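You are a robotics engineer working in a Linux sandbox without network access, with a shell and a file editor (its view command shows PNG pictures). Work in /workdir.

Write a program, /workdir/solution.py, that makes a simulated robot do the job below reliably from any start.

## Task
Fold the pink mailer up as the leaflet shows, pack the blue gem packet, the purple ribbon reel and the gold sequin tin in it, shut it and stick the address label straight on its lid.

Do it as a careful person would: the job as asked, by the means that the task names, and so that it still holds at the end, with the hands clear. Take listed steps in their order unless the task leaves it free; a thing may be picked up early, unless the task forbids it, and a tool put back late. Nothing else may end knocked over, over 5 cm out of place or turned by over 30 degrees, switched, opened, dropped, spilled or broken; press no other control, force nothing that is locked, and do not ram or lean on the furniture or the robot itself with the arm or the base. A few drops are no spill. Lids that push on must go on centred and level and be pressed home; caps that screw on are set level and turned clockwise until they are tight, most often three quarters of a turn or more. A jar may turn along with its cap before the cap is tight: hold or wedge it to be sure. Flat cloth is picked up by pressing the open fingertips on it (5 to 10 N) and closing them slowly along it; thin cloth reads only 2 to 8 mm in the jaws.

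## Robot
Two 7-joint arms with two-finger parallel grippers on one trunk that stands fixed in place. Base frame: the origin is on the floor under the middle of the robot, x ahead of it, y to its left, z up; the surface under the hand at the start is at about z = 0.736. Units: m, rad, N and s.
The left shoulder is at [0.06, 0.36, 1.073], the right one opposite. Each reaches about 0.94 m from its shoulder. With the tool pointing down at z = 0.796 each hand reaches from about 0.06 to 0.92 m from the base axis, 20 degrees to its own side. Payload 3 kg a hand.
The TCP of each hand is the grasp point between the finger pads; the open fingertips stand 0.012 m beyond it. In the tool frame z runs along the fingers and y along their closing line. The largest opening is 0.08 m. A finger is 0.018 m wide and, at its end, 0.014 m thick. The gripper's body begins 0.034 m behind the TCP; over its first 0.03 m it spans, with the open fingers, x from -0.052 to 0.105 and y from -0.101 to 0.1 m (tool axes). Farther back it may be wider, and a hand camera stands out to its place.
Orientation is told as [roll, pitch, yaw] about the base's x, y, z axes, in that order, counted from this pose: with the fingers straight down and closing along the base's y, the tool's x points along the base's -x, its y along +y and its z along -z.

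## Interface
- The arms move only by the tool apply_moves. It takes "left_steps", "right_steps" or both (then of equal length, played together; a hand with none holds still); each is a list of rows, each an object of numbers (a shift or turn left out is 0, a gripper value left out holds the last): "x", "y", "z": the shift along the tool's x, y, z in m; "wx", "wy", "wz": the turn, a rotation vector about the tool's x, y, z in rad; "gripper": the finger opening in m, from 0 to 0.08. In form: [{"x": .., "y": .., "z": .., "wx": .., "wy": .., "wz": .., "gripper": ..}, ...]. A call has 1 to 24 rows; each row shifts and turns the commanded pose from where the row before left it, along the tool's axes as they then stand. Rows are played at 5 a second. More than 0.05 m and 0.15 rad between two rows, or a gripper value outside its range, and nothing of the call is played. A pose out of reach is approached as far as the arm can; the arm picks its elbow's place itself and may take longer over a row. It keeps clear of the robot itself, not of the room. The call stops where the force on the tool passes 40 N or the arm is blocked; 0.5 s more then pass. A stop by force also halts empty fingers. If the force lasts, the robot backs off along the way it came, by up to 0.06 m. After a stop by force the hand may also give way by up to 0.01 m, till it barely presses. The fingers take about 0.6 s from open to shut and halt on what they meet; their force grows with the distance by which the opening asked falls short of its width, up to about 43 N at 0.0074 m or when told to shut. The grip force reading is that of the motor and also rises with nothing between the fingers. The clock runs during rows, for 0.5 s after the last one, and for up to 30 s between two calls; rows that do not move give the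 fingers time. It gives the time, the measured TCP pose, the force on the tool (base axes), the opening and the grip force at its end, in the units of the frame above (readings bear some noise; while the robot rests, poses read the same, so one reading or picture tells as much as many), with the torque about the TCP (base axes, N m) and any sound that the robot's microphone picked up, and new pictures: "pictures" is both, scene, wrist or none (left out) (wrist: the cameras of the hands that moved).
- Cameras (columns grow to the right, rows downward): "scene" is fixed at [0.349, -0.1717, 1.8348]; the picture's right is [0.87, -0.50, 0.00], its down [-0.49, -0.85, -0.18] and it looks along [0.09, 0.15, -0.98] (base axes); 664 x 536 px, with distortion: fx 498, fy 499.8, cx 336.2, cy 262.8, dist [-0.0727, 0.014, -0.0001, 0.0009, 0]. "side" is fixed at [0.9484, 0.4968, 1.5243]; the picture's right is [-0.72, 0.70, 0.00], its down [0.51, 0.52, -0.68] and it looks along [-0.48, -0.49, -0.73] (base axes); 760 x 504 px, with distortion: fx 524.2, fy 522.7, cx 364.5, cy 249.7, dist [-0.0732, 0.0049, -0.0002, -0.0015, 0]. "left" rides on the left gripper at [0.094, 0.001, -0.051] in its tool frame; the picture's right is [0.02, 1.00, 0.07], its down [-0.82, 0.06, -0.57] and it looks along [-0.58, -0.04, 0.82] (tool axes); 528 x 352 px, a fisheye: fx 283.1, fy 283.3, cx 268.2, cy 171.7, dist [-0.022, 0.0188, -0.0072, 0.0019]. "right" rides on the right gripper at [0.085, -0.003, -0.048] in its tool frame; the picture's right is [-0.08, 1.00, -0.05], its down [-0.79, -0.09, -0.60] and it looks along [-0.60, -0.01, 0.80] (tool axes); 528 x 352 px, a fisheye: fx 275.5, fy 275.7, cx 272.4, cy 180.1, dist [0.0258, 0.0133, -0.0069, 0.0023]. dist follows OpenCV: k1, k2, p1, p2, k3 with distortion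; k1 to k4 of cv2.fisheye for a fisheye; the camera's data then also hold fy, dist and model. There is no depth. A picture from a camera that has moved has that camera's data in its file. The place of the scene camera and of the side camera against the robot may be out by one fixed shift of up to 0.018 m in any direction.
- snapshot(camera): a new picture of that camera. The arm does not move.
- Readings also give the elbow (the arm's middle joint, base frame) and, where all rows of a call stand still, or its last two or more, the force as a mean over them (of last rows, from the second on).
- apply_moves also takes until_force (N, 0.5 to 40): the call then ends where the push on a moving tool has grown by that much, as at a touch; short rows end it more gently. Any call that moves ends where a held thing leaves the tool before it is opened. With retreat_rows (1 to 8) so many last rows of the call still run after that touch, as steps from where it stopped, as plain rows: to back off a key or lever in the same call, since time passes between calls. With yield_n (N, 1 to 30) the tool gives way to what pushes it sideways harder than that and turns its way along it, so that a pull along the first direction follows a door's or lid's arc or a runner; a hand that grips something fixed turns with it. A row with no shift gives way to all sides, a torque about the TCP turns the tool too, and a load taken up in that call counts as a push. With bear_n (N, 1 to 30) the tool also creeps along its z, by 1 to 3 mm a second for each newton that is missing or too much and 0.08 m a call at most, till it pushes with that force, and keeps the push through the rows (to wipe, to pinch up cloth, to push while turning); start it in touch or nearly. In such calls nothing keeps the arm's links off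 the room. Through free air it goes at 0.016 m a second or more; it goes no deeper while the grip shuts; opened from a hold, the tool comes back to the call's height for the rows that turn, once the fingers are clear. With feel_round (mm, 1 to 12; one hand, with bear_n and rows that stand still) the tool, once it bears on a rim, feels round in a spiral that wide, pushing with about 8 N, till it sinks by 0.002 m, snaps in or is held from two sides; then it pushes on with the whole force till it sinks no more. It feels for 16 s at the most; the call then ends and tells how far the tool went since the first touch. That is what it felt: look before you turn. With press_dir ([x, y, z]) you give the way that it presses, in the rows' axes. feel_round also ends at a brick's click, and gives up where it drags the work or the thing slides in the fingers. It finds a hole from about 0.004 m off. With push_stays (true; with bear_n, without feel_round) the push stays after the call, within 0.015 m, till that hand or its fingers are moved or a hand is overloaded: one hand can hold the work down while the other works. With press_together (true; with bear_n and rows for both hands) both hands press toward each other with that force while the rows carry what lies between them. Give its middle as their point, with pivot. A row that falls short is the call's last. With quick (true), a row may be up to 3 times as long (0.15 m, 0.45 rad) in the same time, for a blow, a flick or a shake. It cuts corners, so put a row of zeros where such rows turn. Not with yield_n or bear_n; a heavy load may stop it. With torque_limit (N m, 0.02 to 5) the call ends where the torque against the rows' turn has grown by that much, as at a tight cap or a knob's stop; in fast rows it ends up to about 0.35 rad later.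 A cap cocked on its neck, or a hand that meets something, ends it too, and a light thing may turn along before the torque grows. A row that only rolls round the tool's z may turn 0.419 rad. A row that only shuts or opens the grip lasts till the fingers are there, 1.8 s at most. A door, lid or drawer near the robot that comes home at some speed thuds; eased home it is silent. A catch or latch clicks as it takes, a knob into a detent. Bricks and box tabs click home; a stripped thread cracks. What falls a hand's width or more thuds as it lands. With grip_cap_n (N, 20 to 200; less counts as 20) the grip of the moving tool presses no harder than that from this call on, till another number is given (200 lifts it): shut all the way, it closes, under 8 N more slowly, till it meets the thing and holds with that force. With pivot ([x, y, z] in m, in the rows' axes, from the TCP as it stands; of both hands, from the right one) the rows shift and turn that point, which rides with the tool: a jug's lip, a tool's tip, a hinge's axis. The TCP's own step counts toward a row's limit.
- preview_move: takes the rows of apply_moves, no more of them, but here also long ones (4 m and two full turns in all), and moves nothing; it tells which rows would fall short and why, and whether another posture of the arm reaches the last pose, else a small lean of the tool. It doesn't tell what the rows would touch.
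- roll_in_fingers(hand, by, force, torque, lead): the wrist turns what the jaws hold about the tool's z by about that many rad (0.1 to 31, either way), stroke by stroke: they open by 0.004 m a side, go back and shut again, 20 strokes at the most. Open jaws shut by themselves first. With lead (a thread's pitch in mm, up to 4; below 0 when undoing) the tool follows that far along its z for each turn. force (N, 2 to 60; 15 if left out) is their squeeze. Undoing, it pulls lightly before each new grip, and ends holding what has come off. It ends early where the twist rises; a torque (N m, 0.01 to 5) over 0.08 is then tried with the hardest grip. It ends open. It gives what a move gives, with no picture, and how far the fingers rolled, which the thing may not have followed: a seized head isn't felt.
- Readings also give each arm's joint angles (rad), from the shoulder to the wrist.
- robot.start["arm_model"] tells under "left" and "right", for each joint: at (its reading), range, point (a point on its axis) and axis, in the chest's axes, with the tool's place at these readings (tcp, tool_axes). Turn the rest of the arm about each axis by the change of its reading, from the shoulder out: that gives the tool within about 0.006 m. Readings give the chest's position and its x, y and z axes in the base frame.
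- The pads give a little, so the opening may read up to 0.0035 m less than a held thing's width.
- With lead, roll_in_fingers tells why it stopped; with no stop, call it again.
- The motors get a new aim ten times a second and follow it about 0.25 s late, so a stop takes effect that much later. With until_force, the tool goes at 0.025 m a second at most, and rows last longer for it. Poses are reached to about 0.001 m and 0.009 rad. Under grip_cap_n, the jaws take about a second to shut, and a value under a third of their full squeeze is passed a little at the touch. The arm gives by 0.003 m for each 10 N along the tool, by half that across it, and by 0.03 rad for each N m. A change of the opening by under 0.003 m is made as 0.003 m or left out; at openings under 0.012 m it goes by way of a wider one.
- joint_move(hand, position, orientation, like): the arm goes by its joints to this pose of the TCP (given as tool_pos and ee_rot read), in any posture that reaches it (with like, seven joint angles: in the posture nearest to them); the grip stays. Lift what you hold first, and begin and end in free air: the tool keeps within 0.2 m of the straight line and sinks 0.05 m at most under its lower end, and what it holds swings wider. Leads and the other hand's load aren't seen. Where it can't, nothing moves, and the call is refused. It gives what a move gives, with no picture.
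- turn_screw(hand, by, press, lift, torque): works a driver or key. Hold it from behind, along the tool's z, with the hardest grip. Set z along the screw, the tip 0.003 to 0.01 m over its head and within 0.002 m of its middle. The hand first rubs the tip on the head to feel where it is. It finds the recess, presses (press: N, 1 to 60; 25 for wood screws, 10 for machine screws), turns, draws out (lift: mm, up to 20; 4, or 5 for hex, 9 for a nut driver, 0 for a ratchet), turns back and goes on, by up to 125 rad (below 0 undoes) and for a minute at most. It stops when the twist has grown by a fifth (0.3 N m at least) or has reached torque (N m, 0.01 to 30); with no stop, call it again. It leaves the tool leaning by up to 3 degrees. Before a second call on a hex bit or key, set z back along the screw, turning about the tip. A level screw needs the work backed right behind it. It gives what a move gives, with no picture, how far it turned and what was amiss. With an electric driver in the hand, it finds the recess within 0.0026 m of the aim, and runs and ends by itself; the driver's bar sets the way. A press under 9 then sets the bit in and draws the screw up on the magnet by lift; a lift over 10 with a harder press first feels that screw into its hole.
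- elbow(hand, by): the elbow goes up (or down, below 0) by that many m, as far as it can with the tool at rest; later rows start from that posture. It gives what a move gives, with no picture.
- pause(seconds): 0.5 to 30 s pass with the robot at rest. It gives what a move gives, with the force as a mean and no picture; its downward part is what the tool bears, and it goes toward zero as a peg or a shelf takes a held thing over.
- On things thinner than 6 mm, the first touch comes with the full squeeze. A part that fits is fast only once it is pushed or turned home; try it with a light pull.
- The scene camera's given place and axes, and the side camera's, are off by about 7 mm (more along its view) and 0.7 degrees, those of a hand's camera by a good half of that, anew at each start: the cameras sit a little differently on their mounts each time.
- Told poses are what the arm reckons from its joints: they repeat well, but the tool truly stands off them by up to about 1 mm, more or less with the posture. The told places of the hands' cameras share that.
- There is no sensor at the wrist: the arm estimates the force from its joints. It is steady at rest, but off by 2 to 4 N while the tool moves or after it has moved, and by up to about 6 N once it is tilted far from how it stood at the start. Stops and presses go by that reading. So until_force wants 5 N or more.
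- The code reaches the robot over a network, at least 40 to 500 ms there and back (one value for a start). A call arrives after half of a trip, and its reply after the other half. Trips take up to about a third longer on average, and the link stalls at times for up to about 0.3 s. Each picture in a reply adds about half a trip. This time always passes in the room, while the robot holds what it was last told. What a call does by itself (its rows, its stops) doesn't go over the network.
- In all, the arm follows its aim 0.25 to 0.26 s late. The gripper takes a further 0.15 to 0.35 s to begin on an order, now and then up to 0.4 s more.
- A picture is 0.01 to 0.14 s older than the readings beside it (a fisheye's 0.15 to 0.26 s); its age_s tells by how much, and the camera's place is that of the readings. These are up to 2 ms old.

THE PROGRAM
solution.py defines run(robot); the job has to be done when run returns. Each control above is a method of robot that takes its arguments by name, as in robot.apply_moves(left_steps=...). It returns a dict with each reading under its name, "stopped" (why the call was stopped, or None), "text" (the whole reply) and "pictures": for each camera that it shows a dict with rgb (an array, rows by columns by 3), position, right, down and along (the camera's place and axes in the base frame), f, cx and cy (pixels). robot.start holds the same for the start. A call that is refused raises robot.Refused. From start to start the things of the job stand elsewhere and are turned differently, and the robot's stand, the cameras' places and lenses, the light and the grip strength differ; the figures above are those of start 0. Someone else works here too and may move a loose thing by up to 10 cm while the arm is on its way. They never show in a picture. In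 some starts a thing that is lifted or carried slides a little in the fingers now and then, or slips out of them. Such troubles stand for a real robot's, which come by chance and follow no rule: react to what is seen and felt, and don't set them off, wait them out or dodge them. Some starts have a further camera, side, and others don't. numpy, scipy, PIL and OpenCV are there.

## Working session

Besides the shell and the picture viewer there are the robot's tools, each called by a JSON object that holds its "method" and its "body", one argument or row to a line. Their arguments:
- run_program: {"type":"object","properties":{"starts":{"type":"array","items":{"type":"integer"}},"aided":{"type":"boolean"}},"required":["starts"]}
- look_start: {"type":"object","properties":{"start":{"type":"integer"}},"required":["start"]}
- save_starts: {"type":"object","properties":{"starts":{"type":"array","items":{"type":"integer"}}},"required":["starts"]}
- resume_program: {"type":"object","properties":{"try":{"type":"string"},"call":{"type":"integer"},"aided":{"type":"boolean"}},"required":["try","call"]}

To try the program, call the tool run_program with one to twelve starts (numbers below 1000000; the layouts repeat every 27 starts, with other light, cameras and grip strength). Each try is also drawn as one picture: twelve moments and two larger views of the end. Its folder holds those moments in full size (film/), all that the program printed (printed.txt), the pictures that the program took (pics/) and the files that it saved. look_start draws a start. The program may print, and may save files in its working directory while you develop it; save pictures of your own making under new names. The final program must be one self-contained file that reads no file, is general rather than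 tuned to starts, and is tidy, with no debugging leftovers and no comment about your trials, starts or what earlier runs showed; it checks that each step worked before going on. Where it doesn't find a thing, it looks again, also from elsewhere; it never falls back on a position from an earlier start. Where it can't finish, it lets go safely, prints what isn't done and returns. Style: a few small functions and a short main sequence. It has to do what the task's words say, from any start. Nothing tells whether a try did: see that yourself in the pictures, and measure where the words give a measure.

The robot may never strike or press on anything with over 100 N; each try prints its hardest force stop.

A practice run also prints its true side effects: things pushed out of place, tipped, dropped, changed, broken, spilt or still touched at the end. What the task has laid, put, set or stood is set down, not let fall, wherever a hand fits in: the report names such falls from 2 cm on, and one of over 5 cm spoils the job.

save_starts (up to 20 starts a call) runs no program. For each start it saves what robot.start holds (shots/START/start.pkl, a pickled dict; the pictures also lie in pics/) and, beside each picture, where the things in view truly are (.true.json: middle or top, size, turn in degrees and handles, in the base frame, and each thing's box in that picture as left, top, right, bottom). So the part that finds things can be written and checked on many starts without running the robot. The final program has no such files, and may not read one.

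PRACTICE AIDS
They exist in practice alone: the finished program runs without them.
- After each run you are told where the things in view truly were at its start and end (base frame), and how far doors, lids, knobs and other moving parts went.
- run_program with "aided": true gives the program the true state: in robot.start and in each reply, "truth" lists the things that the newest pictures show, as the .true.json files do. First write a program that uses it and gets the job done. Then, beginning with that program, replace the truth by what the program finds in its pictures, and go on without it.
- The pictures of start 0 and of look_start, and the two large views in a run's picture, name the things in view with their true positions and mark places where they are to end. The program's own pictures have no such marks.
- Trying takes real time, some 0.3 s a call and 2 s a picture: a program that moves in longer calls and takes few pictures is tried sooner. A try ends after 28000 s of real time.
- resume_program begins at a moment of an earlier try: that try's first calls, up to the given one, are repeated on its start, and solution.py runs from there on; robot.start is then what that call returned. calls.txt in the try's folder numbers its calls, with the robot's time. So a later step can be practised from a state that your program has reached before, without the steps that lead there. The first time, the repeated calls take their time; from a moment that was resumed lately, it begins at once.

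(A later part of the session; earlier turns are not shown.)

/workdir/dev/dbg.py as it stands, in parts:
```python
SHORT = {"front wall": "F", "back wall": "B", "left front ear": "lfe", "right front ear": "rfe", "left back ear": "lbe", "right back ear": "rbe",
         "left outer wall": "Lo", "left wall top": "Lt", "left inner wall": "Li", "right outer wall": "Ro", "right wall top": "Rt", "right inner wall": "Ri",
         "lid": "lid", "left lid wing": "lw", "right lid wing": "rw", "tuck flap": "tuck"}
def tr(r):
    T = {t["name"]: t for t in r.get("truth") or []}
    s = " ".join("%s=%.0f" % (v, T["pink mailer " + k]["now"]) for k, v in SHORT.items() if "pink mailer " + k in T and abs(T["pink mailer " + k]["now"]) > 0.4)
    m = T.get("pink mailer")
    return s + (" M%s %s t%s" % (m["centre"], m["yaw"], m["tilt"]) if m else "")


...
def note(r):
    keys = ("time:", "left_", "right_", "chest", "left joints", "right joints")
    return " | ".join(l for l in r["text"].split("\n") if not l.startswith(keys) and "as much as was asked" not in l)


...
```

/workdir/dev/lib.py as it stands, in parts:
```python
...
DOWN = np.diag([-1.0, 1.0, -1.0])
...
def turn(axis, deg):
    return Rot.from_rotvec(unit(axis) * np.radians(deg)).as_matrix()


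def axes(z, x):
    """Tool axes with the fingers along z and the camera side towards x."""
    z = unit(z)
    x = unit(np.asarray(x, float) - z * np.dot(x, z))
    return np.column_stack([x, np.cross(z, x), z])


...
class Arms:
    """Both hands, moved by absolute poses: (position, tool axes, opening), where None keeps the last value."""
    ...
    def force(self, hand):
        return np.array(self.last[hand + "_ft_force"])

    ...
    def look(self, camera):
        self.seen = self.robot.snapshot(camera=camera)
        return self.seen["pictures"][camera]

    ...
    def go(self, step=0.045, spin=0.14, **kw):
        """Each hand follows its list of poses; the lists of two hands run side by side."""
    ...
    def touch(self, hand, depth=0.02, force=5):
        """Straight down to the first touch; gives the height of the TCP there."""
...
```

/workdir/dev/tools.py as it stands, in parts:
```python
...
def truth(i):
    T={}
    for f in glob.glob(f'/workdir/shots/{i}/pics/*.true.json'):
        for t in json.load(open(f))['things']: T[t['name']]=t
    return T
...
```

```bash
cd /workdir; cat > dev/e4.py <<'E'

def run(robot):
    a = Arms(robot)
    F = {}
    def frame():
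        m = [t for t in a.last['truth'] if t['name'] == 'pink mailer'][0]
        F['O'] = np.array(m['centre'][:2] + [0.7398]); F['M'] = turn(Z, m['yaw'])
    frame()
    P = lambda x, y, z: F['O'] + F['M'] @ np.array([x, y, z]) / 1000
    def at(x, y, z, R, pt, g=None):
        R = F['M'] @ R
        return (P(x, y, z) - R @ np.array(pt) / 1000, R, g)
    a.go(left=[(P(-100, 100, 200), axes(-Z, Y), 0.08)], right=(P(25, -130, 150), DOWN, 0.0))
    a.look('right')
    R, pt = axes(-Z, -Y), (-9, 0, 12)
    a.go(right=[at(25, -122, 40, R, pt), at(25, -122, 6, R, pt)])
    RL = turn(X, -22) @ axes(-Z, Y)
    def hold(y):
        a.go(left=[at(25, y, 30, RL, (9, 0, 12)), at(25, y, 10, RL, (9, 0, 12))])
        z = a.touch('left')
        a.go(left=[(None,)] * 5, bear_n=18, push_stays=True)
    hold(45)
    z = a.touch('right'); z0 = (z - at(25, -122, 0, R, pt)[0][2]) * 1000
    def arc(th, r, dz=0, tilt=0):
        t = np.radians(th)
        return at(25, -51.5 - r * np.cos(t), z0 + r * np.sin(t) + dz, turn(X, tilt) @ R, pt)
    a.go(right=[at(25, -114, z0, R, pt), arc(0, 58.5), arc(10, 58)], step=0.003)
    print(10, a.force('right'), a.force('left'), tr(a.last))
    for th in (20, 30, 40, 50, 60):
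        a.go(right=[arc(th, 58, 0, th / 3)], step=0.003)
        print(th, a.force('right'), a.force('left'), tr(a.last))
    a.go(right=[at(25, -125, 50, R, pt)], step=0.01); print('off', tr(a.last))
    a.last = robot.pause(seconds=10); print('10s', tr(a.last))
    a.go(left=(a.aim['left'][0] + 0.03 * Z,)); hold(105); frame()
    for top in (75, 90, 105, 120, 140):
        a.go(right=[at(25, -125, 35, turn(X, 20) @ R, pt)])
        f0 = a.force('right')
        a.go(right=[arc(th, 48, 0, 20) for th in list(range(60, top, 15)) + [top]], step=0.01)
        print(top, a.force('right') - f0, tr(a.last))
        a.go(right=[arc(th, 48, 0, 20) for th in list(range(60, top, 15))[::-1]] + [at(25, -125, 35, turn(X, 20) @ R, pt)], step=0.015); print('off', tr(a.last))
        a.last = robot.pause(seconds=10); print('10s', tr(a.last))
    a.last = robot.pause(seconds=30); print('30s', tr(a.last))
E
dev/mk dbg.py e4.py
```

```text
(no output)
```

{"method": "run_program", "body": {
  "starts": [4],
  "aided": true
}}

```text
start 4: the program ran to its end; ended at 157 s after 40 calls; force stops 0; side effects: kit box back is still touched; picture: runs/010_start4/film.png
truly, at the start (base frame, m): pink mailer middle [0.491, -0.016, 0.741], turned -90.0 degrees; blue gem packet middle [0.458, 0.375, 0.748], turned 4.0 degrees; pink mailer inside top [0.495, -0.016, 0.742], turned -90.0 degrees; purple ribbon reel middle [0.432, 0.299, 0.748], turned 99.0 degrees; gold sequin tin middle [0.336, -0.346, 0.747], turned 60.0 degrees; address label middle [0.581, -0.362, 0.815], turned -58.0 degrees; label feeder middle [0.622, -0.336, 0.777], turned -58.0 degrees; pink mailer right inner wall middle [0.49, -0.202, 0.741], turned to -0.0 degrees (shut 90.0, open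 0.0); pink mailer right wall top middle [0.49, -0.169, 0.741], turned to -0.0 degrees (shut 90.0, open 0.0); pink mailer right back ear middle [0.571, -0.124, 0.741], turned to 0.0 degrees (shut 90.0, open 0.0); pink mailer right outer wall middle [0.49, -0.135, 0.741], turned to -0.0 degrees (shut 90.0, open 0.0); pink mailer right lid wing middle [0.653, -0.117, 0.741], turned to 0.0 degrees (shut 90.0, open 0.0); pink mailer left inner wall middle [0.493, 0.17, 0.741], turned to -0.0 degrees (shut 90.0, open 0.0); pink mailer left wall top middle [0.493, 0.137, 0.741], turned to -0.0 degrees (shut 90.0, open 0.0); pink mailer right front ear middle [0.41, -0.123, 0.741], turned to -0.0 degrees (shut 90.0, open 0.0); pink mailer left outer wall middle [0.492, 0.103, 0.741], turned to -0.0 degrees (shut 90.0, open 0.0)
truly, at the end (base frame, m): pink mailer middle [0.492, -0.017, 0.741], turned -90.0 degrees; blue gem packet middle [0.458, 0.375, 0.748], turned 4.0 degrees; pink mailer inside top [0.496, -0.017, 0.742], turned -90.0 degrees; purple ribbon reel middle [0.432, 0.299, 0.748], turned 99.0 degrees; gold sequin tin middle [0.336, -0.346, 0.747], turned 60.0 degrees; address label middle [0.581, -0.362, 0.815], turned -58.0 degrees; pink mailer back wall middle [0.574, -0.018, 0.741], turned to -0.0 degrees (shut 90.0, open 0.0); pink mailer lid middle [0.654, -0.018, 0.741], turned to 0.0 degrees (shut 90.0, open 0.0); pink mailer front wall middle [0.41, -0.016, 0.741], turned to 1.1 degrees (shut 90.0, open 0.0); pink mailer right back ear middle [0.571, -0.125, 0.741], turned to 0.1 degrees (shut 90.0, open 0.0); pink mailer right lid wing middle [0.653, -0.118, 0.741], turned to 0.1 degrees (shut 90.0, open 0.0); pink mailer right front ear middle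 [0.41, -0.124, 0.741], turned to -0.0 degrees (shut 90.0, open 0.0); pink mailer left back ear middle [0.573, 0.09, 0.741], turned to 0.0 degrees (shut 90.0, open 0.0); pink mailer right outer wall middle [0.491, -0.136, 0.741], turned to 0.0 degrees (shut 90.0, open 0.0); pink mailer left lid wing middle [0.655, 0.081, 0.741], turned to 0.1 degrees (shut 90.0, open 0.0); pink mailer tuck flap middle [0.731, -0.019, 0.741], turned to -0.0 degrees (shut 90.0, open 0.0)
truly, parts that move: pink mailer right inner wall turns from 90 (shut) to 0 (open) degrees: -0 at the start, -0 to -0 on the way, -0 at the end; pink mailer right wall top turns from 90 (shut) to 0 (open) degrees: -0 at the start, -0 to -0 on the way, -0 at the end; pink mailer right back ear turns from 90 (shut) to 0 (open) degrees: 0 at the start, 0 to 0.1 on the way, 0.1 at the end; pink mailer right outer wall turns from 90 (shut) to 0 (open) degrees: -0 at the start, -0 to -0 on the way, 0 at the end; pink mailer right lid wing turns from 90 (shut) to 0 (open) degrees: 0 at the start, 0 to 0.1 on the way, 0.1 at the end; pink mailer left inner wall turns from 90 (shut) to 0 (open) degrees: -0 at the start, -0 to -0 on the way, -0 at the end; pink mailer left wall top turns from 90 (shut) to 0 (open) degrees: -0 at the start, -0 to -0 on the way, -0 at the end; pink mailer right front ear turns from 90 (shut) to 0 (open) degrees: -0 at the start, -0 to -0 on the way, -0 at the end
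10 [ 0.4 -1.8  0.5] [ 2.7 -0.4 17.5] F=1 M[0.492, -0.016, 0.741] -90.0 t0
20 [0.2 0.2 1.6] [ 2.5 -0.9 17.6] F=1 M[0.492, -0.016, 0.741] -90.0 t0
30 [ 0.3 -0.3  1.5] [ 2.6 -0.4 18.1] F=1 M[0.492, -0.016, 0.741] -90.0 t0
40 [0.8 0.6 1.3] [ 2.4 -1.  18. ] F=1 M[0.492, -0.016, 0.741] -90.0 t0
50 [-0.3 -1.4 -0.6] [ 2.3 -0.9 17.8] F=1 M[0.492, -0.016, 0.741] -90.0 t0
60 [ 0.1 -1.6  1.1] [ 2.2 -0.3 18.1] F=1 M[0.492, -0.016, 0.741] -90.0 t0
off F=1 M[0.492, -0.016, 0.741] -90.0 t0
10s F=1 M[0.491, -0.016, 0.741] -90.0 t0
75 [-0.6  1.2 -1.5] F=1 M[0.492, -0.017, 0.741] -90.0 t0
off F=1 M[0.492, -0.017, 0.741] -90.0 t0
10s F=1 M[0.492, -0.017, 0.741] -90.0 t0
90 [ 0.3 -1.5  1.2] F=1 M[0.492, -0.017, 0.741] -90.0 t0
off F=1 M[0.492, -0.017, 0.741] -90.0 t0
10s F=1 M[0.492, -0.017, 0.741] -90.0 t0
105 [-1.3 -0.4  0.4] F=1 M[0.492, -0.017, 0.741] -90.0 t0
off F=1 M[0.492, -0.017, 0.741] -90.0 t0
10s F=1 M[0.492, -0.017, 0.741] -90.0 t0
120 [ 0.1 -1.   1.4] F=1 M[0.492, -0.017, 0.741] -90.0 t0
off F=1 M[0.492, -0.017, 0.741] -90.0 t0
10s F=1 M[0.492, -0.017, 0.741] -90.0 t0
140 [-1.8  1.2 -1.2] F=1 M[0.492, -0.017, 0.741] -90.0 t0
off F=1 M[0.492, -0.017, 0.741] -90.0 t0
10s F=1 M[0.492, -0.017, 0.741] -90.0 t0
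30s F=1 M[0.492, -0.017, 0.741] -90.0 t0
```

```bash
cd /workdir; cat >> dev/dbg.py <<'E'


def ang(r, short):
    for t in r.get("truth") or []:
        if SHORT.get(t["name"][12:]) == short:
            return t["now"]
E
python3 - <<'E'
s=open('/workdir/dev/e4.py').read()
i=s.index("    a.go(right=[at(25, -114"); j=s.index("    a.go(right=[at(25, -125, 50")
s=s[:i]+'''    for r in (57, 55.5, 54, 52.5):
        frame()
        a.go(right=[at(25, -122, 10, R, pt), at(25, -122, z0, R, pt)], step=0.005)
        a.go(right=[at(25, -114, z0, R, pt), arc(0, r)], step=0.003)
        print(r, 0, a.force('right'), a.force('left'), tr(a.last))
        for th in (4, 8, 14):
            a.go(right=[arc(th, r)], step=0.003)
            print(r, th, a.force('right'), a.force('left'), tr(a.last))
        if ang(a.last, 'F') > 5:
            break
    else:
        return
    for th in (20, 30, 40, 50, 60):
        a.go(right=[arc(th, r, 0, 0)], step=0.003)
        print(th, a.force('right'), a.force('left'), tr(a.last))
    if ang(a.last, 'F') < 5:
        return
'''+s[j:]
open('/workdir/dev/e4.py','w').write(s)
E
dev/mk dbg.py e4.py
```

```text
(no output)
```

{"method": "run_program", "body": {
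  "starts": [4],
  "aided": true
}}

```text
start 4: the program ran to its end; ended at 43 s after 27 calls; force stops 1, the hardest at 45 N; side effects: kit box is still touched; picture: runs/011_start4/film.png
truly, at the start (base frame, m): pink mailer middle [0.491, -0.016, 0.741], turned -90.0 degrees; blue gem packet middle [0.458, 0.375, 0.748], turned 4.0 degrees; pink mailer inside top [0.495, -0.016, 0.742], turned -90.0 degrees; purple ribbon reel middle [0.432, 0.299, 0.748], turned 99.0 degrees; gold sequin tin middle [0.336, -0.346, 0.747], turned 60.0 degrees; address label middle [0.581, -0.362, 0.815], turned -58.0 degrees; label feeder middle [0.622, -0.336, 0.777], turned -58.0 degrees; pink mailer right inner wall middle [0.49, -0.202, 0.741], turned to -0.0 degrees (shut 90.0, open 0.0); pink mailer right wall top middle [0.49, -0.169, 0.741], turned to -0.0 degrees (shut 90.0, open 0.0); pink mailer right back ear middle [0.571, -0.124, 0.741], turned to 0.0 degrees (shut 90.0, open 0.0); pink mailer right outer wall middle [0.49, -0.135, 0.741], turned to -0.0 degrees (shut 90.0, open 0.0); pink mailer right lid wing middle [0.653, -0.117, 0.741], turned to 0.0 degrees (shut 90.0, open 0.0); pink mailer left inner wall middle [0.493, 0.17, 0.741], turned to -0.0 degrees (shut 90.0, open 0.0); pink mailer left wall top middle [0.493, 0.137, 0.741], turned to -0.0 degrees (shut 90.0, open 0.0); pink mailer right front ear middle [0.41, -0.123, 0.741], turned to -0.0 degrees (shut 90.0, open 0.0); pink mailer left outer wall middle [0.492, 0.103, 0.741], turned to -0.0 degrees (shut 90.0, open 0.0)
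truly, at the end (base frame, m): pink mailer middle [0.503, -0.018, 0.741], turned -88.0 degrees; blue gem packet middle [0.458, 0.375, 0.748], turned 4.0 degrees; pink mailer inside top [0.507, -0.017, 0.742], turned -88.0 degrees; purple ribbon reel middle [0.432, 0.299, 0.748], turned 99.0 degrees; gold sequin tin middle [0.336, -0.346, 0.747], turned 60.0 degrees; address label middle [0.581, -0.362, 0.815], turned -58.0 degrees; pink mailer front wall middle [0.421, -0.02, 0.741], turned to 0.6 degrees (shut 90.0, open 0.0); pink mailer back wall middle [0.585, -0.015, 0.741], turned to 0.0 degrees (shut 90.0, open 0.0); pink mailer right front ear middle [0.425, -0.127, 0.741], turned to -0.0 degrees (shut 90.0, open 0.0); pink mailer right back ear middle [0.586, -0.123, 0.741], turned to 0.0 degrees (shut 90.0, open 0.0); pink mailer right outer wall middle [0.506, -0.136, 0.741], turned to 0.0 degrees (shut 90.0, open 0.0); pink mailer right wall top middle [0.507, -0.17, 0.741], turned to -0.0 degrees (shut 90.0, open 0.0); pink mailer lid middle [0.665, -0.013, 0.741], turned to 0.0 degrees (shut 90.0, open 0.0); pink mailer left front ear middle [0.419, 0.088, 0.741], turned to -0.0 degrees (shut 90.0, open 0.0); pink mailer left back ear middle [0.58, 0.092, 0.741], turned to 0.0 degrees (shut 90.0, open 0.0); pink mailer left outer wall middle [0.499, 0.101, 0.741], turned to 0.3 degrees (shut 90.0, open 0.0)
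truly, parts that move: pink mailer right inner wall turns from 90 (shut) to 0 (open) degrees: -0 at the start, -0 to -0 on the way, -0 at the end; pink mailer right wall top turns from 90 (shut) to 0 (open) degrees: -0 at the start, -0 to -0 on the way, -0 at the end; pink mailer right back ear turns from 90 (shut) to 0 (open) degrees: 0 at the start, 0 to 0 on the way, 0 at the end; pink mailer right outer wall turns from 90 (shut) to 0 (open) degrees: -0 at the start, -0 to 0.2 on the way, 0 at the end; pink mailer right lid wing turns from 90 (shut) to 0 (open) degrees: 0 at the start, 0 to 0 on the way, 0 at the end; pink mailer left inner wall turns from 90 (shut) to 0 (open) degrees: -0 at the start, -0 to -0 on the way, -0 at the end; pink mailer left wall top turns from 90 (shut) to 0 (open) degrees: -0 at the start, -0 to -0 on the way, -0 at the end; pink mailer right front ear turns from 90 (shut) to 0 (open) degrees: -0 at the start, -0 to -0 on the way, -0 at the end
57 0 [-10.2  -2.    2.5] [ 1.3  0.5 17.8]  M[0.492, -0.016, 0.741] -90.0 t0
57 4 [-9.3 -1.2 -0.3] [ 1.5  0.5 17.9] F=2 M[0.492, -0.016, 0.741] -90.0 t0
57 8 [-9.8 -1.3  1.2] [ 2.3  0.1 17.7] F=4 B=1 M[0.492, -0.016, 0.742] -90.0 t1
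57 14 [-0.5  0.1 -0.3] [ 2.3 -0.1 18.3] F=1 M[0.492, -0.016, 0.741] -90.0 t0
55.5 0 [-11.3  -1.9   4.3] [ 2.7 -0.2 17.5] F=1 M[0.492, -0.016, 0.741] -90.0 t0
55.5 4 [-10.9  -1.1  -1.5] [ 3.7 -0.6 17.2] F=2 M[0.492, -0.017, 0.741] -90.0 t0
55.5 8 [-10.7   0.5  -1.5] [ 4.6 -0.5 17.4] F=4 B=1 M[0.493, -0.017, 0.742] -90.0 t1
55.5 14 [-0.3  0.   1. ] [ 4.7 -0.2 17.1] F=1 M[0.493, -0.017, 0.741] -90.0 t0
54 0 [-17.3  -3.8   9.3] [ 5.4 -1.  16.5] F=1 M[0.493, -0.017, 0.741] -90.0 t0
54 4 [-12.6  -0.6   0.5] [ 6.8 -0.9 16.1] F=2 M[0.494, -0.017, 0.741] -90.0 t0
54 8 [-11.3   0.6   0. ] [ 7.4 -1.5 15.5] F=5 M[0.495, -0.017, 0.741] -90.0 t0
  ! t=35 stops so far: 1, the hardest at 45 N | stopped in row 2 (left hand): the force on the tool passed its limit at 45 N (the readings are from after the stop); the commanded pose is now the measured one
54 14 [-0.6 -1.   0.9] [ 0.2 -1.8  1.6] F=0 M[0.495, -0.017, 0.741] -90.0 t0
  ! t=37 stops so far: 1, the hardest at 45 N
  ! t=39 stops so far: 1, the hardest at 45 N
52.5 0 [-3.  -0.7  1.8] [ 1.8 -1.7  3.3]  M[0.503, -0.017, 0.741] -89.0 t0
  ! t=40 stops so far: 1, the hardest at 45 N
52.5 4 [ 0.6 -0.5 -0.1] [ 1.  -1.4  3.2] F=1 M[0.503, -0.018, 0.741] -88.0 t0
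  ! t=41 stops so far: 1, the hardest at 45 N
52.5 8 [ 0.1 -1.5 -0.1] [ 0.8 -1.4  3.3] F=1 M[0.503, -0.018, 0.741] -88.0 t0
  ! t=42 stops so far: 1, the hardest at 45 N
52.5 14 [ 1.  -1.4 -0.2] [ 0.5 -1.6  3.3] F=1 M[0.503, -0.018, 0.741] -88.0 t0
```

```bash
cd /workdir; sed -i 's/keys = ("time:",/keys = ("time:", "stops so far",/' dev/dbg.py
cat >> dev/dbg.py <<'E'


class TF:
    """Mailer frame from the truth."""
    def __init__(self, a, z=0.7398):
        self.a, self.z = a, z
        self.update()
    def update(self):
        m = [t for t in self.a.last['truth'] if t['name'] == 'pink mailer'][0]
        self.O = np.array(m['centre'][:2] + [self.z]); self.M = turn(Z, m['yaw'])
    def P(self, x, y, z):
        return self.O + self.M @ np.array([x, y, z]) / 1000
    def at(self, x, y, z, R, pt=(0, 0, 12), g=None):
        R = self.M @ R
        return (self.P(x, y, z) - R @ np.array(pt) / 1000, R, g)
E
cat > dev/e5.py <<'E'

def run(robot):
    a = Arms(robot); f = TF(a); at = f.at
    a.go(left=[(f.P(-100, 100, 200), axes(-Z, Y), 0.08)], right=(f.P(25, -130, 150), DOWN, 0.0))
    a.look('right')
    RL = turn(X, -22) @ axes(-Z, Y)
    def hold(y):
        a.go(left=[at(25, y, 30, RL, (9, 0, 12)), at(25, y, 10, RL, (9, 0, 12))])
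        z = a.touch('left')
        a.go(left=[(None,)] * 5, bear_n=18, push_stays=True)
    hold(38)
    A = (axes(-Z, -Y), (-9, 0, 12))
    for (R, pt), lean, r0, r1, step in [(A, 0, 58, 58, .004), (A, 0, 58, 55, .004), (A, 0, 58, 55, .012), (A, -6, 58, 56, .004), (A, -6, 58, 54, .012), (A, -12, 58, 56, .006), (A, 3, 58, 56, .006), (A, 0, 58, 50, .012)]:
        f.update()
        R = turn(X, lean) @ R
        a.go(right=[at(25, -124, 40, R, pt), at(25, -124, 6, R, pt)])
        z = a.touch('right')
        if z is None:
            continue
        z0 = (z - at(25, -122, 0, R, pt)[0][2]) * 1000
        def arc(th):
            t = np.radians(th); r = r0 + (r1 - r0) * th / 30
            return at(25, -51.5 - r * np.cos(t), z0 + r * np.sin(t), R, pt)
        a.go(right=[at(25, -114, z0, R, pt)] + [arc(t) for t in np.linspace(0, 30, int(round(0.03 / step)) + 1)], step=step * 1.3)
        print(lean, r0, r1, step, round(z0, 1), a.force('right'), tr(a.last))
        a.go(right=[at(25, -128, 28, R, pt)], step=0.01); print('   off', tr(a.last))
        if ang(a.last, 'F') > 3:
            a.go(right=[at(25, -128, 40, *A), at(25, -95, 40, *A), at(25, -95, 2, *A), at(25, -95, 20, *A)], step=0.01); print('   flat', tr(a.last))
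E
dev/mk dbg.py e5.py
```

```text
(no output)
```

{"method": "run_program", "body": {
  "starts": [4],
  "aided": true
}}

```text
start 4: the program ran to its end; ended at 60 s after 37 calls; force stops 6, the hardest at 194 N; side effects: kit box is still touched; picture: runs/012_start4/film.png
truly, at the start (base frame, m): pink mailer middle [0.491, -0.016, 0.741], turned -90.0 degrees; blue gem packet middle [0.458, 0.375, 0.748], turned 4.0 degrees; pink mailer inside top [0.495, -0.016, 0.742], turned -90.0 degrees; purple ribbon reel middle [0.432, 0.299, 0.748], turned 99.0 degrees; gold sequin tin middle [0.336, -0.346, 0.747], turned 60.0 degrees; address label middle [0.581, -0.362, 0.815], turned -58.0 degrees; label feeder middle [0.622, -0.336, 0.777], turned -58.0 degrees; pink mailer right inner wall middle [0.49, -0.202, 0.741], turned to -0.0 degrees (shut 90.0, open 0.0); pink mailer right wall top middle [0.49, -0.169, 0.741], turned to -0.0 degrees (shut 90.0, open 0.0); pink mailer right back ear middle [0.571, -0.124, 0.741], turned to 0.0 degrees (shut 90.0, open 0.0); pink mailer right outer wall middle [0.49, -0.135, 0.741], turned to -0.0 degrees (shut 90.0, open 0.0); pink mailer right lid wing middle [0.653, -0.117, 0.741], turned to 0.0 degrees (shut 90.0, open 0.0); pink mailer left inner wall middle [0.493, 0.17, 0.741], turned to -0.0 degrees (shut 90.0, open 0.0); pink mailer left wall top middle [0.493, 0.137, 0.741], turned to -0.0 degrees (shut 90.0, open 0.0); pink mailer right front ear middle [0.41, -0.123, 0.741], turned to -0.0 degrees (shut 90.0, open 0.0); pink mailer left outer wall middle [0.492, 0.103, 0.741], turned to -0.0 degrees (shut 90.0, open 0.0)
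truly, at the end (base frame, m): pink mailer middle [0.502, -0.015, 0.741], turned -89.0 degrees; blue gem packet middle [0.458, 0.375, 0.748], turned 4.0 degrees; pink mailer inside top [0.506, -0.015, 0.742], turned -89.0 degrees; purple ribbon reel middle [0.432, 0.299, 0.748], turned 99.0 degrees; gold sequin tin middle [0.336, -0.346, 0.747], turned 60.0 degrees; address label middle [0.581, -0.362, 0.815], turned -58.0 degrees; pink mailer back wall middle [0.584, -0.015, 0.741], turned to -0.0 degrees (shut 90.0, open 0.0); pink mailer front wall middle [0.42, -0.016, 0.741], turned to 0.9 degrees (shut 90.0, open 0.0); pink mailer right outer wall middle [0.503, -0.134, 0.741], turned to 0.0 degrees (shut 90.0, open 0.0); pink mailer right back ear middle [0.584, -0.122, 0.741], turned to 0.0 degrees (shut 90.0, open 0.0); pink mailer right front ear middle [0.423, -0.124, 0.741], turned to 0.0 degrees (shut 90.0, open 0.0); pink mailer right wall top middle [0.504, -0.168, 0.741], turned to 0.0 degrees (shut 90.0, open 0.0); pink mailer lid middle [0.665, -0.014, 0.741], turned to 0.0 degrees (shut 90.0, open 0.0); pink mailer left back ear middle [0.582, 0.093, 0.741], turned to 0.0 degrees (shut 90.0, open 0.0); pink mailer left outer wall middle [0.501, 0.104, 0.741], turned to 0.0 degrees (shut 90.0, open 0.0); pink mailer left front ear middle [0.42, 0.091, 0.741], turned to 0.0 degrees (shut 90.0, open 0.0)
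truly, parts that move: pink mailer right inner wall turns from 90 (shut) to 0 (open) degrees: -0 at the start, -0 to -0 on the way, -0 at the end; pink mailer right wall top turns from 90 (shut) to 0 (open) degrees: -0 at the start, -0 to -0 on the way, 0 at the end; pink mailer right back ear turns from 90 (shut) to 0 (open) degrees: 0 at the start, 0 to 0 on the way, 0 at the end; pink mailer right outer wall turns from 90 (shut) to 0 (open) degrees: -0 at the start, -0 to -0 on the way, 0 at the end; pink mailer right lid wing turns from 90 (shut) to 0 (open) degrees: 0 at the start, 0 to 0 on the way, 0 at the end; pink mailer left inner wall turns from 90 (shut) to 0 (open) degrees: -0 at the start, -0 to -0 on the way, -0 at the end; pink mailer left wall top turns from 90 (shut) to 0 (open) degrees: -0 at the start, -0 to -0 on the way, -0 at the end; pink mailer right front ear turns from 90 (shut) to 0 (open) degrees: -0 at the start, -0 to -0 on the way, 0 at the end
91, -0.016, 0.741] -90.0 t0
   off F=1 M[0.491, -0.016, 0.741] -90.0 t0
  ! t=22 stopped in row 7 (right hand): the force on the tool passed its limit at 40 N (the readings are from after the stop); the commanded pose is now the measured one
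0 58 55 0.004 -0.1 [ 0.  -0.3  0.6] F=1 M[0.494, -0.016, 0.741] -90.0 t0
   off F=1 M[0.494, -0.016, 0.741] -90.0 t0
0 58 55 0.012 -0.1 [ 0.8 -1.4 -1.1] F=1 M[0.497, -0.016, 0.741] -90.0 t0
   off F=1 M[0.497, -0.016, 0.741] -90.0 t0
  ! t=35 stopped in row 7 (right hand): the force on the tool passed its limit at 40 N (the readings are from after the stop); the commanded pose is now the measured one
  ! t=36 right hand out of reach, approached as far as the arm can: row 2 (row 2: the arm would meet the other arm; short by 0.005 m and 0.0 rad)
-6 58 56 0.004 -0.2 [ 0.   0.7 -0.3] F=1 M[0.497, -0.016, 0.741] -90.0 t0
   off F=1 M[0.497, -0.016, 0.741] -90.0 t0
  ! t=39 stopped in row 2 (right hand): the force on the tool passed its limit at 172 N (the readings are from after the stop); the commanded pose is now the measured one
  ! t=42 right hand out of reach, approached as far as the arm can: row 3 (row 3: the arm would meet the other arm; short by 0.009 m and 0.0 rad)
-6 58 54 0.012 -0.1 [-0.9 -1.4  0.1] F=1 M[0.497, -0.016, 0.741] -90.0 t0
   off F=1 M[0.497, -0.016, 0.741] -90.0 t0
  ! t=44 stopped in row 2 (right hand): the force on the tool passed its limit at 194 N (the readings are from after the stop); the commanded pose is now the measured one
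  ! t=47 right hand out of reach, approached as far as the arm can: row 1 (row 1: the arm would meet the other arm; short by 0.007 m and 0.0 rad)
-12 58 56 0.006 -0.0 [ 0.2 -0.7 -1.2] F=1 M[0.498, -0.016, 0.741] -90.0 t0
   off F=1 M[0.498, -0.016, 0.741] -90.0 t0
  ! t=49 stopped in row 3 (right hand): the force on the tool passed its limit at 188 N (the readings are from after the stop); the commanded pose is now the measured one
  ! t=52 stopped in row 5 (right hand): the force on the tool passed its limit at 57 N (the readings are from after the stop); the commanded pose is now the measured one
3 58 56 0.006 0.5 [-1.5 -0.5  1.1] F=1 M[0.498, -0.015, 0.741] -90.0 t0
   off F=1 M[0.498, -0.015, 0.741] -90.0 t0
  ! t=58 right hand out of reach, approached as far as the arm can: row 4 (row 4: the arm would meet the other arm; short by 0.006 m and 0.0 rad)
0 58 50 0.012 0.0 [-0.2 -0.3  0.1] F=1 M[0.502, -0.015, 0.741] -89.0 t0
   off F=1 M[0.502, -0.015, 0.741] -89.0 t0
```

```bash
cd /workdir; ls runs/012_start4/film; python3 -c "
import cv2
im=cv2.imread('runs/012_start4/film.png'); print(im.shape)
print(cv2.imread('runs/012_start4/film/'+sorted(__import__('os').listdir('runs/012_start4/film'))[8]).shape)"
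```

```text
00_0s.png
01_7s.png
02_13s.png
03_19s.png
04_25s.png
05_31s.png
06_36s.png
07_41s.png
08_47s.png
09_52s.png
10_58s.png
11_60s.png
(1000, 1280, 3)
(400, 640, 3)
```

View /workdir/runs/012_start4/film.png

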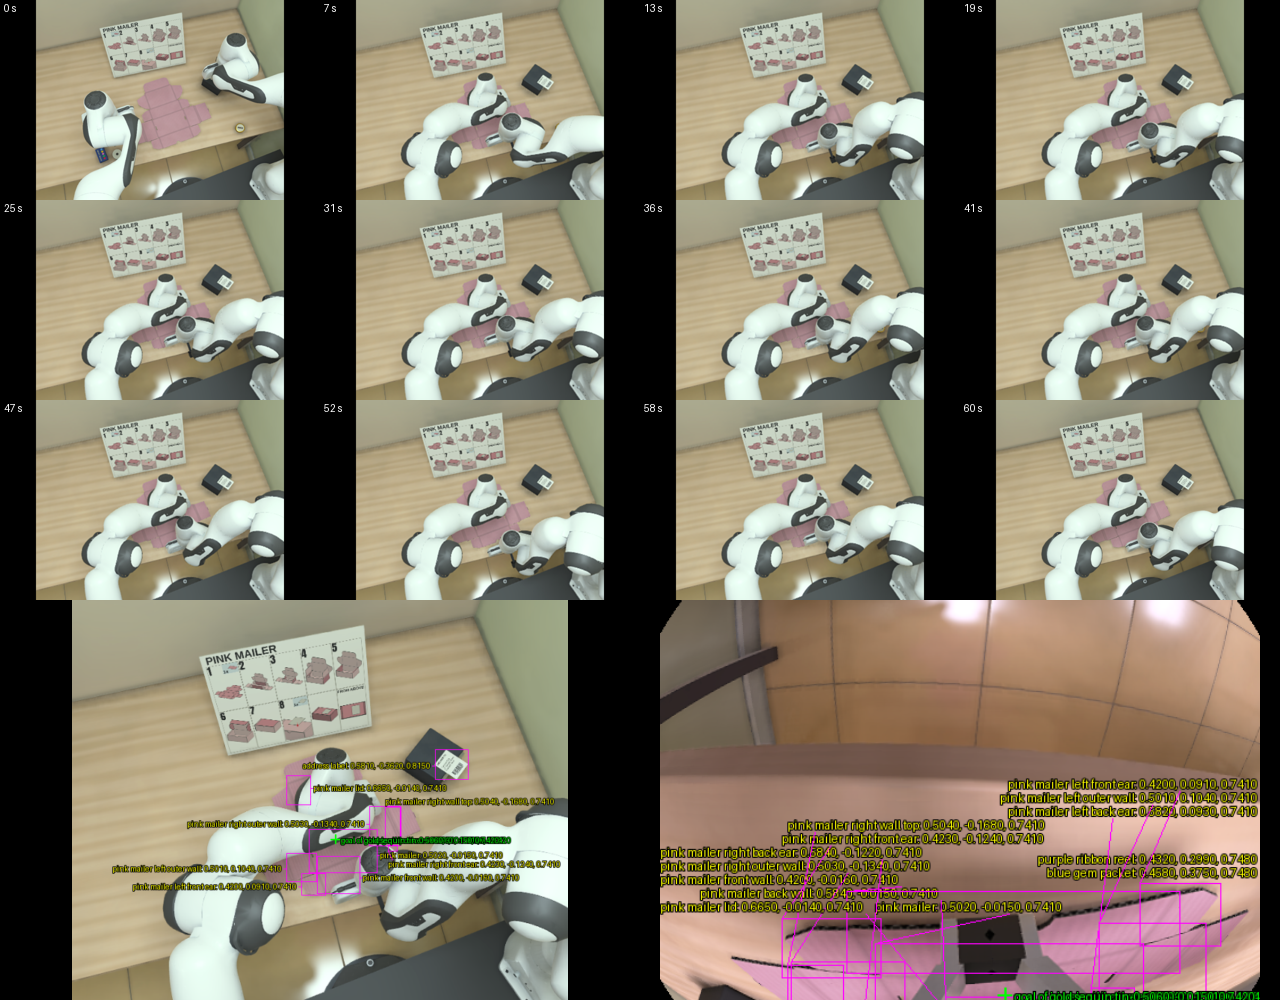

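```bash
cd /workdir; cat > dev/e5.py <<'E'

def run(robot):
    a = Arms(robot); f = TF(a); at = f.at
    a.go(left=[(f.P(-100, 0, 200), axes(-Z, Y), 0.08)], right=(f.P(150, -130, 150), DOWN, 0.0))
    a.look('right')
    RL = turn(Y, -12) @ axes(-Z, -X)
    A = (axes(-Z, X), (-9, 0, 12), 0.0)
    B = (axes(-Z, -Y), (0, 14, 12), 0.0)
    C = (axes(-Z, -Y), (0, -40, 12), 0.08)
    a.go(right=[at(228, 25, 60, *A)])
    a.go(left=[at(10, 0, 30, RL, (9, 0, 12)), at(10, 0, 10, RL, (9, 0, 12))])
    z = a.touch('left')
    a.go(left=[(None,)] * 5, bear_n=18, push_stays=True)
    for name, lean, r0, r1, step in [('A', 0, 61, 61, .004), ('A', 0, 61, 58, .004), ('A', 0, 61, 58, .012), ('A', -6, 61, 59, .004), ('B', 0, 61, 58, .006), ('C', 3, 61, 59, .006), ('C', 3, 61, 56, .012), ('A', 0, 61, 53, .012)]:
        f.update()
        R, pt, g = dict(A=A, B=B, C=C)[name]
        R = turn(Y, lean) @ R
        a.go(right=[(a.aim['right'][0] + .03 * Z,), at(228, 25, 40, R, pt, g), at(228, 25, 6, R, pt)])
        z = a.touch('right')
        if z is None:
            continue
        z0 = (z - at(228, 25, 0, R, pt)[0][2]) * 1000
        def arc(th):
            t = np.radians(th); r = r0 + (r1 - r0) * th / 30
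            return at(152.5 + r * np.cos(t), 25, z0 + r * np.sin(t), R, pt)
        a.go(right=[at(218, 25, z0, R, pt)] + [arc(t) for t in np.linspace(0, 30, int(round(0.03 / step)) + 1)], step=step * 1.3)
        print(name, lean, r0, r1, step, round(z0, 1), a.force('right'), tr(a.last))
        a.go(right=[at(232, 25, 28, R, pt)], step=0.01); print('   off', tr(a.last), a.force('left'))
        if ang(a.last, 'Ri') + ang(a.last, 'Rt') + ang(a.last, 'Ro') > 3:
            a.go(right=[at(232, 25, 40, R, pt), at(205, 25, 40, R, g=0), at(205, 25, 2, R), at(205, 25, 20, R)], step=0.01); print('   flat', tr(a.last))
E
dev/mk dbg.py e5.py
```

```text
(no output)
```

{"method": "run_program", "body": {
  "starts": [4],
  "aided": true
}}

```text
start 4: the program ran to its end; ended at 73 s after 38 calls; force stops 2, the hardest at 90 N; side effects: kit box is still touched; picture: runs/013_start4/film.png
truly, at the start (base frame, m): pink mailer middle [0.491, -0.016, 0.741], turned -90.0 degrees; blue gem packet middle [0.458, 0.375, 0.748], turned 4.0 degrees; pink mailer inside top [0.495, -0.016, 0.742], turned -90.0 degrees; purple ribbon reel middle [0.432, 0.299, 0.748], turned 99.0 degrees; gold sequin tin middle [0.336, -0.346, 0.747], turned 60.0 degrees; address label middle [0.581, -0.362, 0.815], turned -58.0 degrees; label feeder middle [0.622, -0.336, 0.777], turned -58.0 degrees; pink mailer right inner wall middle [0.49, -0.202, 0.741], turned to -0.0 degrees (shut 90.0, open 0.0); pink mailer right wall top middle [0.49, -0.169, 0.741], turned to -0.0 degrees (shut 90.0, open 0.0); pink mailer right back ear middle [0.571, -0.124, 0.741], turned to 0.0 degrees (shut 90.0, open 0.0); pink mailer right outer wall middle [0.49, -0.135, 0.741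], turned to -0.0 degrees (shut 90.0, open 0.0); pink mailer right lid wing middle [0.653, -0.117, 0.741], turned to 0.0 degrees (shut 90.0, open 0.0); pink mailer left inner wall middle [0.493, 0.17, 0.741], turned to -0.0 degrees (shut 90.0, open 0.0); pink mailer left wall top middle [0.493, 0.137, 0.741], turned to -0.0 degrees (shut 90.0, open 0.0); pink mailer right front ear middle [0.41, -0.123, 0.741], turned to -0.0 degrees (shut 90.0, open 0.0); pink mailer left outer wall middle [0.492, 0.103, 0.741], turned to -0.0 degrees (shut 90.0, open 0.0)
truly, at the end (base frame, m): pink mailer middle [0.5, 0.001, 0.741], turned -91.0 degrees; blue gem packet middle [0.458, 0.375, 0.748], turned 4.0 degrees; pink mailer inside top [0.504, 0.001, 0.742], turned -91.0 degrees; purple ribbon reel middle [0.432, 0.299, 0.748], turned 99.0 degrees; gold sequin tin middle [0.336, -0.346, 0.747], turned 60.0 degrees; address label middle [0.582, -0.361, 0.815], turned -59.0 degrees; pink mailer right inner wall middle [0.497, -0.184, 0.743], turned to 0.7 degrees (shut 90.0, open 0.0); pink mailer front wall middle [0.418, 0.002, 0.741], turned to 0.0 degrees (shut 90.0, open 0.0); pink mailer right outer wall middle [0.498, -0.118, 0.741], turned to 0.5 degrees (shut 90.0, open 0.0); pink mailer back wall middle [0.582, 0.0, 0.741], turned to -0.0 degrees (shut 90.0, open 0.0); pink mailer right front ear middle [0.418, -0.105, 0.741], turned to 0.0 degrees (shut 90.0, open 0.0); pink mailer right wall top middle [0.498, -0.152, 0.742], turned to 0.9 degrees (shut 90.0, open 0.0); pink mailer right back ear middle [0.579, -0.107, 0.741], turned to 0.0 degrees (shut 90.0, open 0.0); label feeder middle [0.623, -0.336, 0.777], turned -59.0 degrees; pink mailer left outer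 wall middle [0.501, 0.12, 0.741], turned to 0.0 degrees (shut 90.0, open 0.0); pink mailer left front ear middle [0.421, 0.11, 0.741], turned to 0.0 degrees (shut 90.0, open 0.0)
truly, parts that move: pink mailer right inner wall turns from 90 (shut) to 0 (open) degrees: -0 at the start, -0 to 0.7 on the way, 0.7 at the end; pink mailer right wall top turns from 90 (shut) to 0 (open) degrees: -0 at the start, -0 to 0.9 on the way, 0.9 at the end; pink mailer right back ear turns from 90 (shut) to 0 (open) degrees: 0 at the start, 0 to 0 on the way, 0 at the end; pink mailer right outer wall turns from 90 (shut) to 0 (open) degrees: -0 at the start, -0 to 0.8 on the way, 0.5 at the end; pink mailer right lid wing turns from 90 (shut) to 0 (open) degrees: 0 at the start, 0 to 0 on the way, 0 at the end; pink mailer left inner wall turns from 90 (shut) to 0 (open) degrees: -0 at the start, -0 to -0 on the way, -0 at the end; pink mailer left wall top turns from 90 (shut) to 0 (open) degrees: -0 at the start, -0 to -0 on the way, -0 at the end; pink mailer right front ear turns from 90 (shut) to 0 (open) degrees: -0 at the start, -0 to -0 on the way, 0 at the end
  ! t=14 stopped in row 4 (right hand): the force on the tool passed its limit at 90 N (the readings are from after the stop); the commanded pose is now the measured one
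A 0 61 61 0.004 18.5 [-0.3 -0.2  1.6]  M[0.494, -0.018, 0.741] -90.0 t0
   off  M[0.494, -0.018, 0.741] -90.0 t0 [ 0.6 -1.5 -0.2]
  ! t=22 stopped in row 3 (right hand): the force on the tool passed its limit at 80 N (the readings are from after the stop); the commanded pose is now the measured one
A 0 61 58 0.004 22.2 [ 0.2 -0.7  0. ]  M[0.495, -0.018, 0.741] -90.0 t0
   off  M[0.495, -0.018, 0.741] -90.0 t0 [-0.3 -1.   0.9]
A 0 61 58 0.012 3.9 [-1.  -2.1  0.5]  M[0.495, -0.018, 0.741] -90.0 t0
   off  M[0.495, -0.018, 0.741] -90.0 t0 [-1.8 -1.6  0. ]
A -6 61 59 0.004 0.0 [-1.1 -0.7 -0.2] Ro=1 M[0.496, -0.015, 0.741] -90.0 t0
   off Ro=1 M[0.496, -0.015, 0.741] -90.0 t0 [-0.8 -2.2  1.5]
B 0 61 58 0.006 0.3 [ 0.7 -0.1 -1.2] Ro=1 M[0.496, -0.012, 0.741] -91.0 t0
   off Ro=1 M[0.496, -0.012, 0.741] -91.0 t0 [-0.5 -2.3  1.7]
C 3 61 59 0.006 0.7 [ 1.8 -2.1  0.6] Ro=1 M[0.497, -0.01, 0.741] -91.0 t0
   off Ro=1 M[0.497, -0.01, 0.741] -91.0 t0 [-1.5 -1.7  0.7]
C 3 61 56 0.012 0.7 [ 0.6 -1.4  1.3] Ro=1 Rt=1 M[0.498, -0.007, 0.741] -91.0 t0
   off Ro=1 Rt=1 M[0.498, -0.007, 0.741] -91.0 t0 [-0.6 -1.5  0.2]
A 0 61 53 0.012 0.5 [-1.  -1.6  0.5] Ro=0 Rt=1 Ri=1 M[0.5, 0.001, 0.741] -91.0 t0
   off Ro=0 Rt=1 Ri=1 M[0.5, 0.001, 0.741] -91.0 t0 [-0.1 -1.1 -0.6]
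```

```bash
cd /workdir; python3 - <<'E'
s=open('/workdir/dev/dbg.py').read()
s=s.replace("def __init__(self, a, z=0.7398):\n        self.a, self.z = a, z","def __init__(self, a, z=None):\n        self.a, self.z = a, z or [t for t in a.last['truth'] if t['name'] == 'pink mailer'][0]['foot_top_z'][0] + 0.0003")
open('/workdir/dev/dbg.py','w').write(s)
E
dev/mk dbg.py e5.py
```

```text
(no output)
```

{"method": "run_program", "body": {
  "starts": [15],
  "aided": true
}}

```text
start 15: the program ran to its end; ended at 90 s after 43 calls; force stops 1, the hardest at 40 N; side effects: kit box is still touched; kit box front is still touched; picture: runs/014_start15/film.png
truly, at the start (base frame, m): pink mailer middle [0.526, -0.018, 0.74], turned -92.0 degrees; blue gem packet middle [0.582, 0.26, 0.748], turned -102.0 degrees; pink mailer inside top [0.53, -0.018, 0.742], turned -92.0 degrees; purple ribbon reel middle [0.324, 0.202, 0.747], turned 98.0 degrees; gold sequin tin middle [0.605, -0.264, 0.746], turned -97.0 degrees; address label middle [0.654, -0.375, 0.814], turned -94.0 degrees; label feeder middle [0.702, -0.379, 0.776], turned -94.0 degrees; pink mailer left inner wall middle [0.532, 0.168, 0.74], turned to -0.0 degrees (shut 90.0, open 0.0); pink mailer left wall top middle [0.531, 0.135, 0.74], turned to -0.0 degrees (shut 90.0, open 0.0); pink mailer left outer wall middle [0.53, 0.101, 0.74], turned to -0.0 degrees (shut 90.0, open 0.0); pink mailer right inner wall middle [0.521, -0.204, 0.74], turned to -0.0 degrees (shut 90.0, open 0.0); pink mailer left back ear middle [0.61, 0.087, 0.74], turned to 0.0 degrees (shut 90.0, open 0.0); pink mailer left front ear middle [0.449, 0.092, 0.74], turned to -0.0 degrees (shut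 90.0, open 0.0); pink mailer right wall top middle [0.522, -0.171, 0.74], turned to -0.0 degrees (shut 90.0, open 0.0); pink mailer right back ear middle [0.604, -0.128, 0.74], turned to 0.0 degrees (shut 90.0, open 0.0); pink mailer right outer wall middle [0.523, -0.137, 0.74], turned to -0.0 degrees (shut 90.0, open 0.0)
truly, at the end (base frame, m): pink mailer middle [0.529, -0.013, 0.74], turned -91.0 degrees; blue gem packet middle [0.582, 0.26, 0.748], turned -102.0 degrees; pink mailer inside top [0.533, -0.013, 0.742], turned -91.0 degrees; purple ribbon reel middle [0.324, 0.202, 0.747], turned 98.0 degrees; gold sequin tin middle [0.605, -0.264, 0.746], turned -97.0 degrees; address label middle [0.654, -0.375, 0.814], turned -94.0 degrees; pink mailer right inner wall middle [0.524, -0.199, 0.741], turned to 2.5 degrees (shut 90.0, open 0.0); pink mailer front wall middle [0.447, -0.011, 0.74], turned to 0.0 degrees (shut 90.0, open 0.0); pink mailer back wall middle [0.611, -0.015, 0.74], turned to -0.0 degrees (shut 90.0, open 0.0); pink mailer right outer wall middle [0.526, -0.132, 0.74], turned to 0.1 degrees (shut 90.0, open 0.0); pink mailer right wall top middle [0.525, -0.166, 0.74], turned to -1.4 degrees (shut 90.0, open 0.0); pink mailer right front ear middle [0.445, -0.118, 0.74], turned to 0.0 degrees (shut 90.0, open 0.0); pink mailer right back ear middle [0.606, -0.122, 0.74], turned to 0.0 degrees (shut 90.0, open 0.0); pink mailer left outer wall middle [0.532, 0.106, 0.74], turned to 0.1 degrees (shut 90.0, open 0.0); pink mailer left front ear middle [0.451, 0.097, 0.74], turned to 0.0 degrees (shut 90.0, open 0.0); pink mailer left back ear middle [0.612, 0.093, 0.74], turned to 0.0 degrees (shut 90.0, open 0.0)
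truly, parts that move: pink mailer left inner wall turns from 90 (shut) to 0 (open) degrees: -0 at the start, -0 to -0 on the way, -0 at the end; pink mailer left wall top turns from 90 (shut) to 0 (open) degrees: -0 at the start, -0 to -0 on the way, -0 at the end; pink mailer left outer wall turns from 90 (shut) to 0 (open) degrees: -0 at the start, -0 to 0.2 on the way, 0.1 at the end; pink mailer right inner wall turns from 90 (shut) to 0 (open) degrees: -0 at the start, -0 to 18.2 on the way, 2.5 at the end; pink mailer left back ear turns from 90 (shut) to 0 (open) degrees: 0 at the start, 0 to 0 on the way, 0 at the end; pink mailer left front ear turns from 90 (shut) to 0 (open) degrees: -0 at the start, -0 to -0 on the way, 0 at the end; pink mailer right wall top turns from 90 (shut) to 0 (open) degrees: -0 at the start, -1.7 to 14.6 on the way, -1.4 at the end; pink mailer right back ear turns from 90 (shut) to 0 (open) degrees: 0 at the start, 0 to 0 on the way, 0 at the end
A 0 61 61 0.004 0.3 [-2.1 -0.7 -0.5] Ro=1 M[0.527, -0.019, 0.74] -92.0 t0
   off Ro=1 M[0.527, -0.019, 0.74] -92.0 t0 [-5.2  5.2 18.1]
A 0 61 58 0.004 0.3 [-1.8 -6.3  2.1] Rt=15 Ri=18 M[0.527, -0.019, 0.74] -92.0 t0
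   off Ri=4 M[0.527, -0.019, 0.74] -92.0 t0 [-4.6  4.9 17.6]
   flat Rt=-2 Ri=2 M[0.527, -0.019, 0.74] -92.0 t0
A 0 61 58 0.012 0.4 [ 0.9  0.  -1. ] Rt=1 Ri=5 M[0.528, -0.019, 0.74] -92.0 t0
   off Rt=1 Ri=5 M[0.528, -0.019, 0.74] -92.0 t0 [-3.9  4.2 17.4]
   flat Rt=-1 Ri=2 M[0.528, -0.019, 0.74] -92.0 t0
A -6 61 59 0.004 0.2 [ 0.2  1.4 -0.8] Rt=1 Ri=5 M[0.528, -0.02, 0.74] -92.0 t0
   off Rt=1 Ri=5 M[0.528, -0.02, 0.74] -92.0 t0 [-1.9  4.  16.6]
   flat Rt=-2 Ri=2 M[0.528, -0.02, 0.74] -92.0 t0
B 0 61 58 0.006 0.4 [-0.6  0.1 -0.1] Rt=-1 Ri=2 M[0.528, -0.02, 0.74] -92.0 t0
   off Rt=-1 Ri=2 M[0.528, -0.02, 0.74] -92.0 t0 [-2.2  4.2 17.1]
C 3 61 59 0.006 1.2 [-0.7 -5.5 -0.6] Ro=1 Rt=13 Ri=16 M[0.528, -0.019, 0.74] -92.0 t0
   off Ri=4 M[0.528, -0.019, 0.74] -92.0 t0 [-2.8  4.9 17.5]
   flat Rt=-2 Ri=2 M[0.528, -0.019, 0.74] -92.0 t0
  ! t=76 stopped in row 5 (left hand): the force on the tool passed its limit at 40 N (the readings are from after the stop); the commanded pose is now the measured one
C 3 61 56 0.012 1.3 [-1.6 -0.5  0.7] Ri=4 M[0.528, -0.015, 0.74] -91.0 t0
   off Ri=4 M[0.528, -0.015, 0.74] -91.0 t0 [ 0.3 -0.4  0.6]
   flat Rt=-2 Ri=2 M[0.528, -0.015, 0.74] -91.0 t0
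A 0 61 53 0.012 0.5 [-1.4  0.9 -0.8] Rt=-1 Ri=2 M[0.529, -0.013, 0.74] -91.0 t0
   off Rt=-1 Ri=2 M[0.529, -0.013, 0.74] -91.0 t0 [-0.3  0.1  1.3]
```

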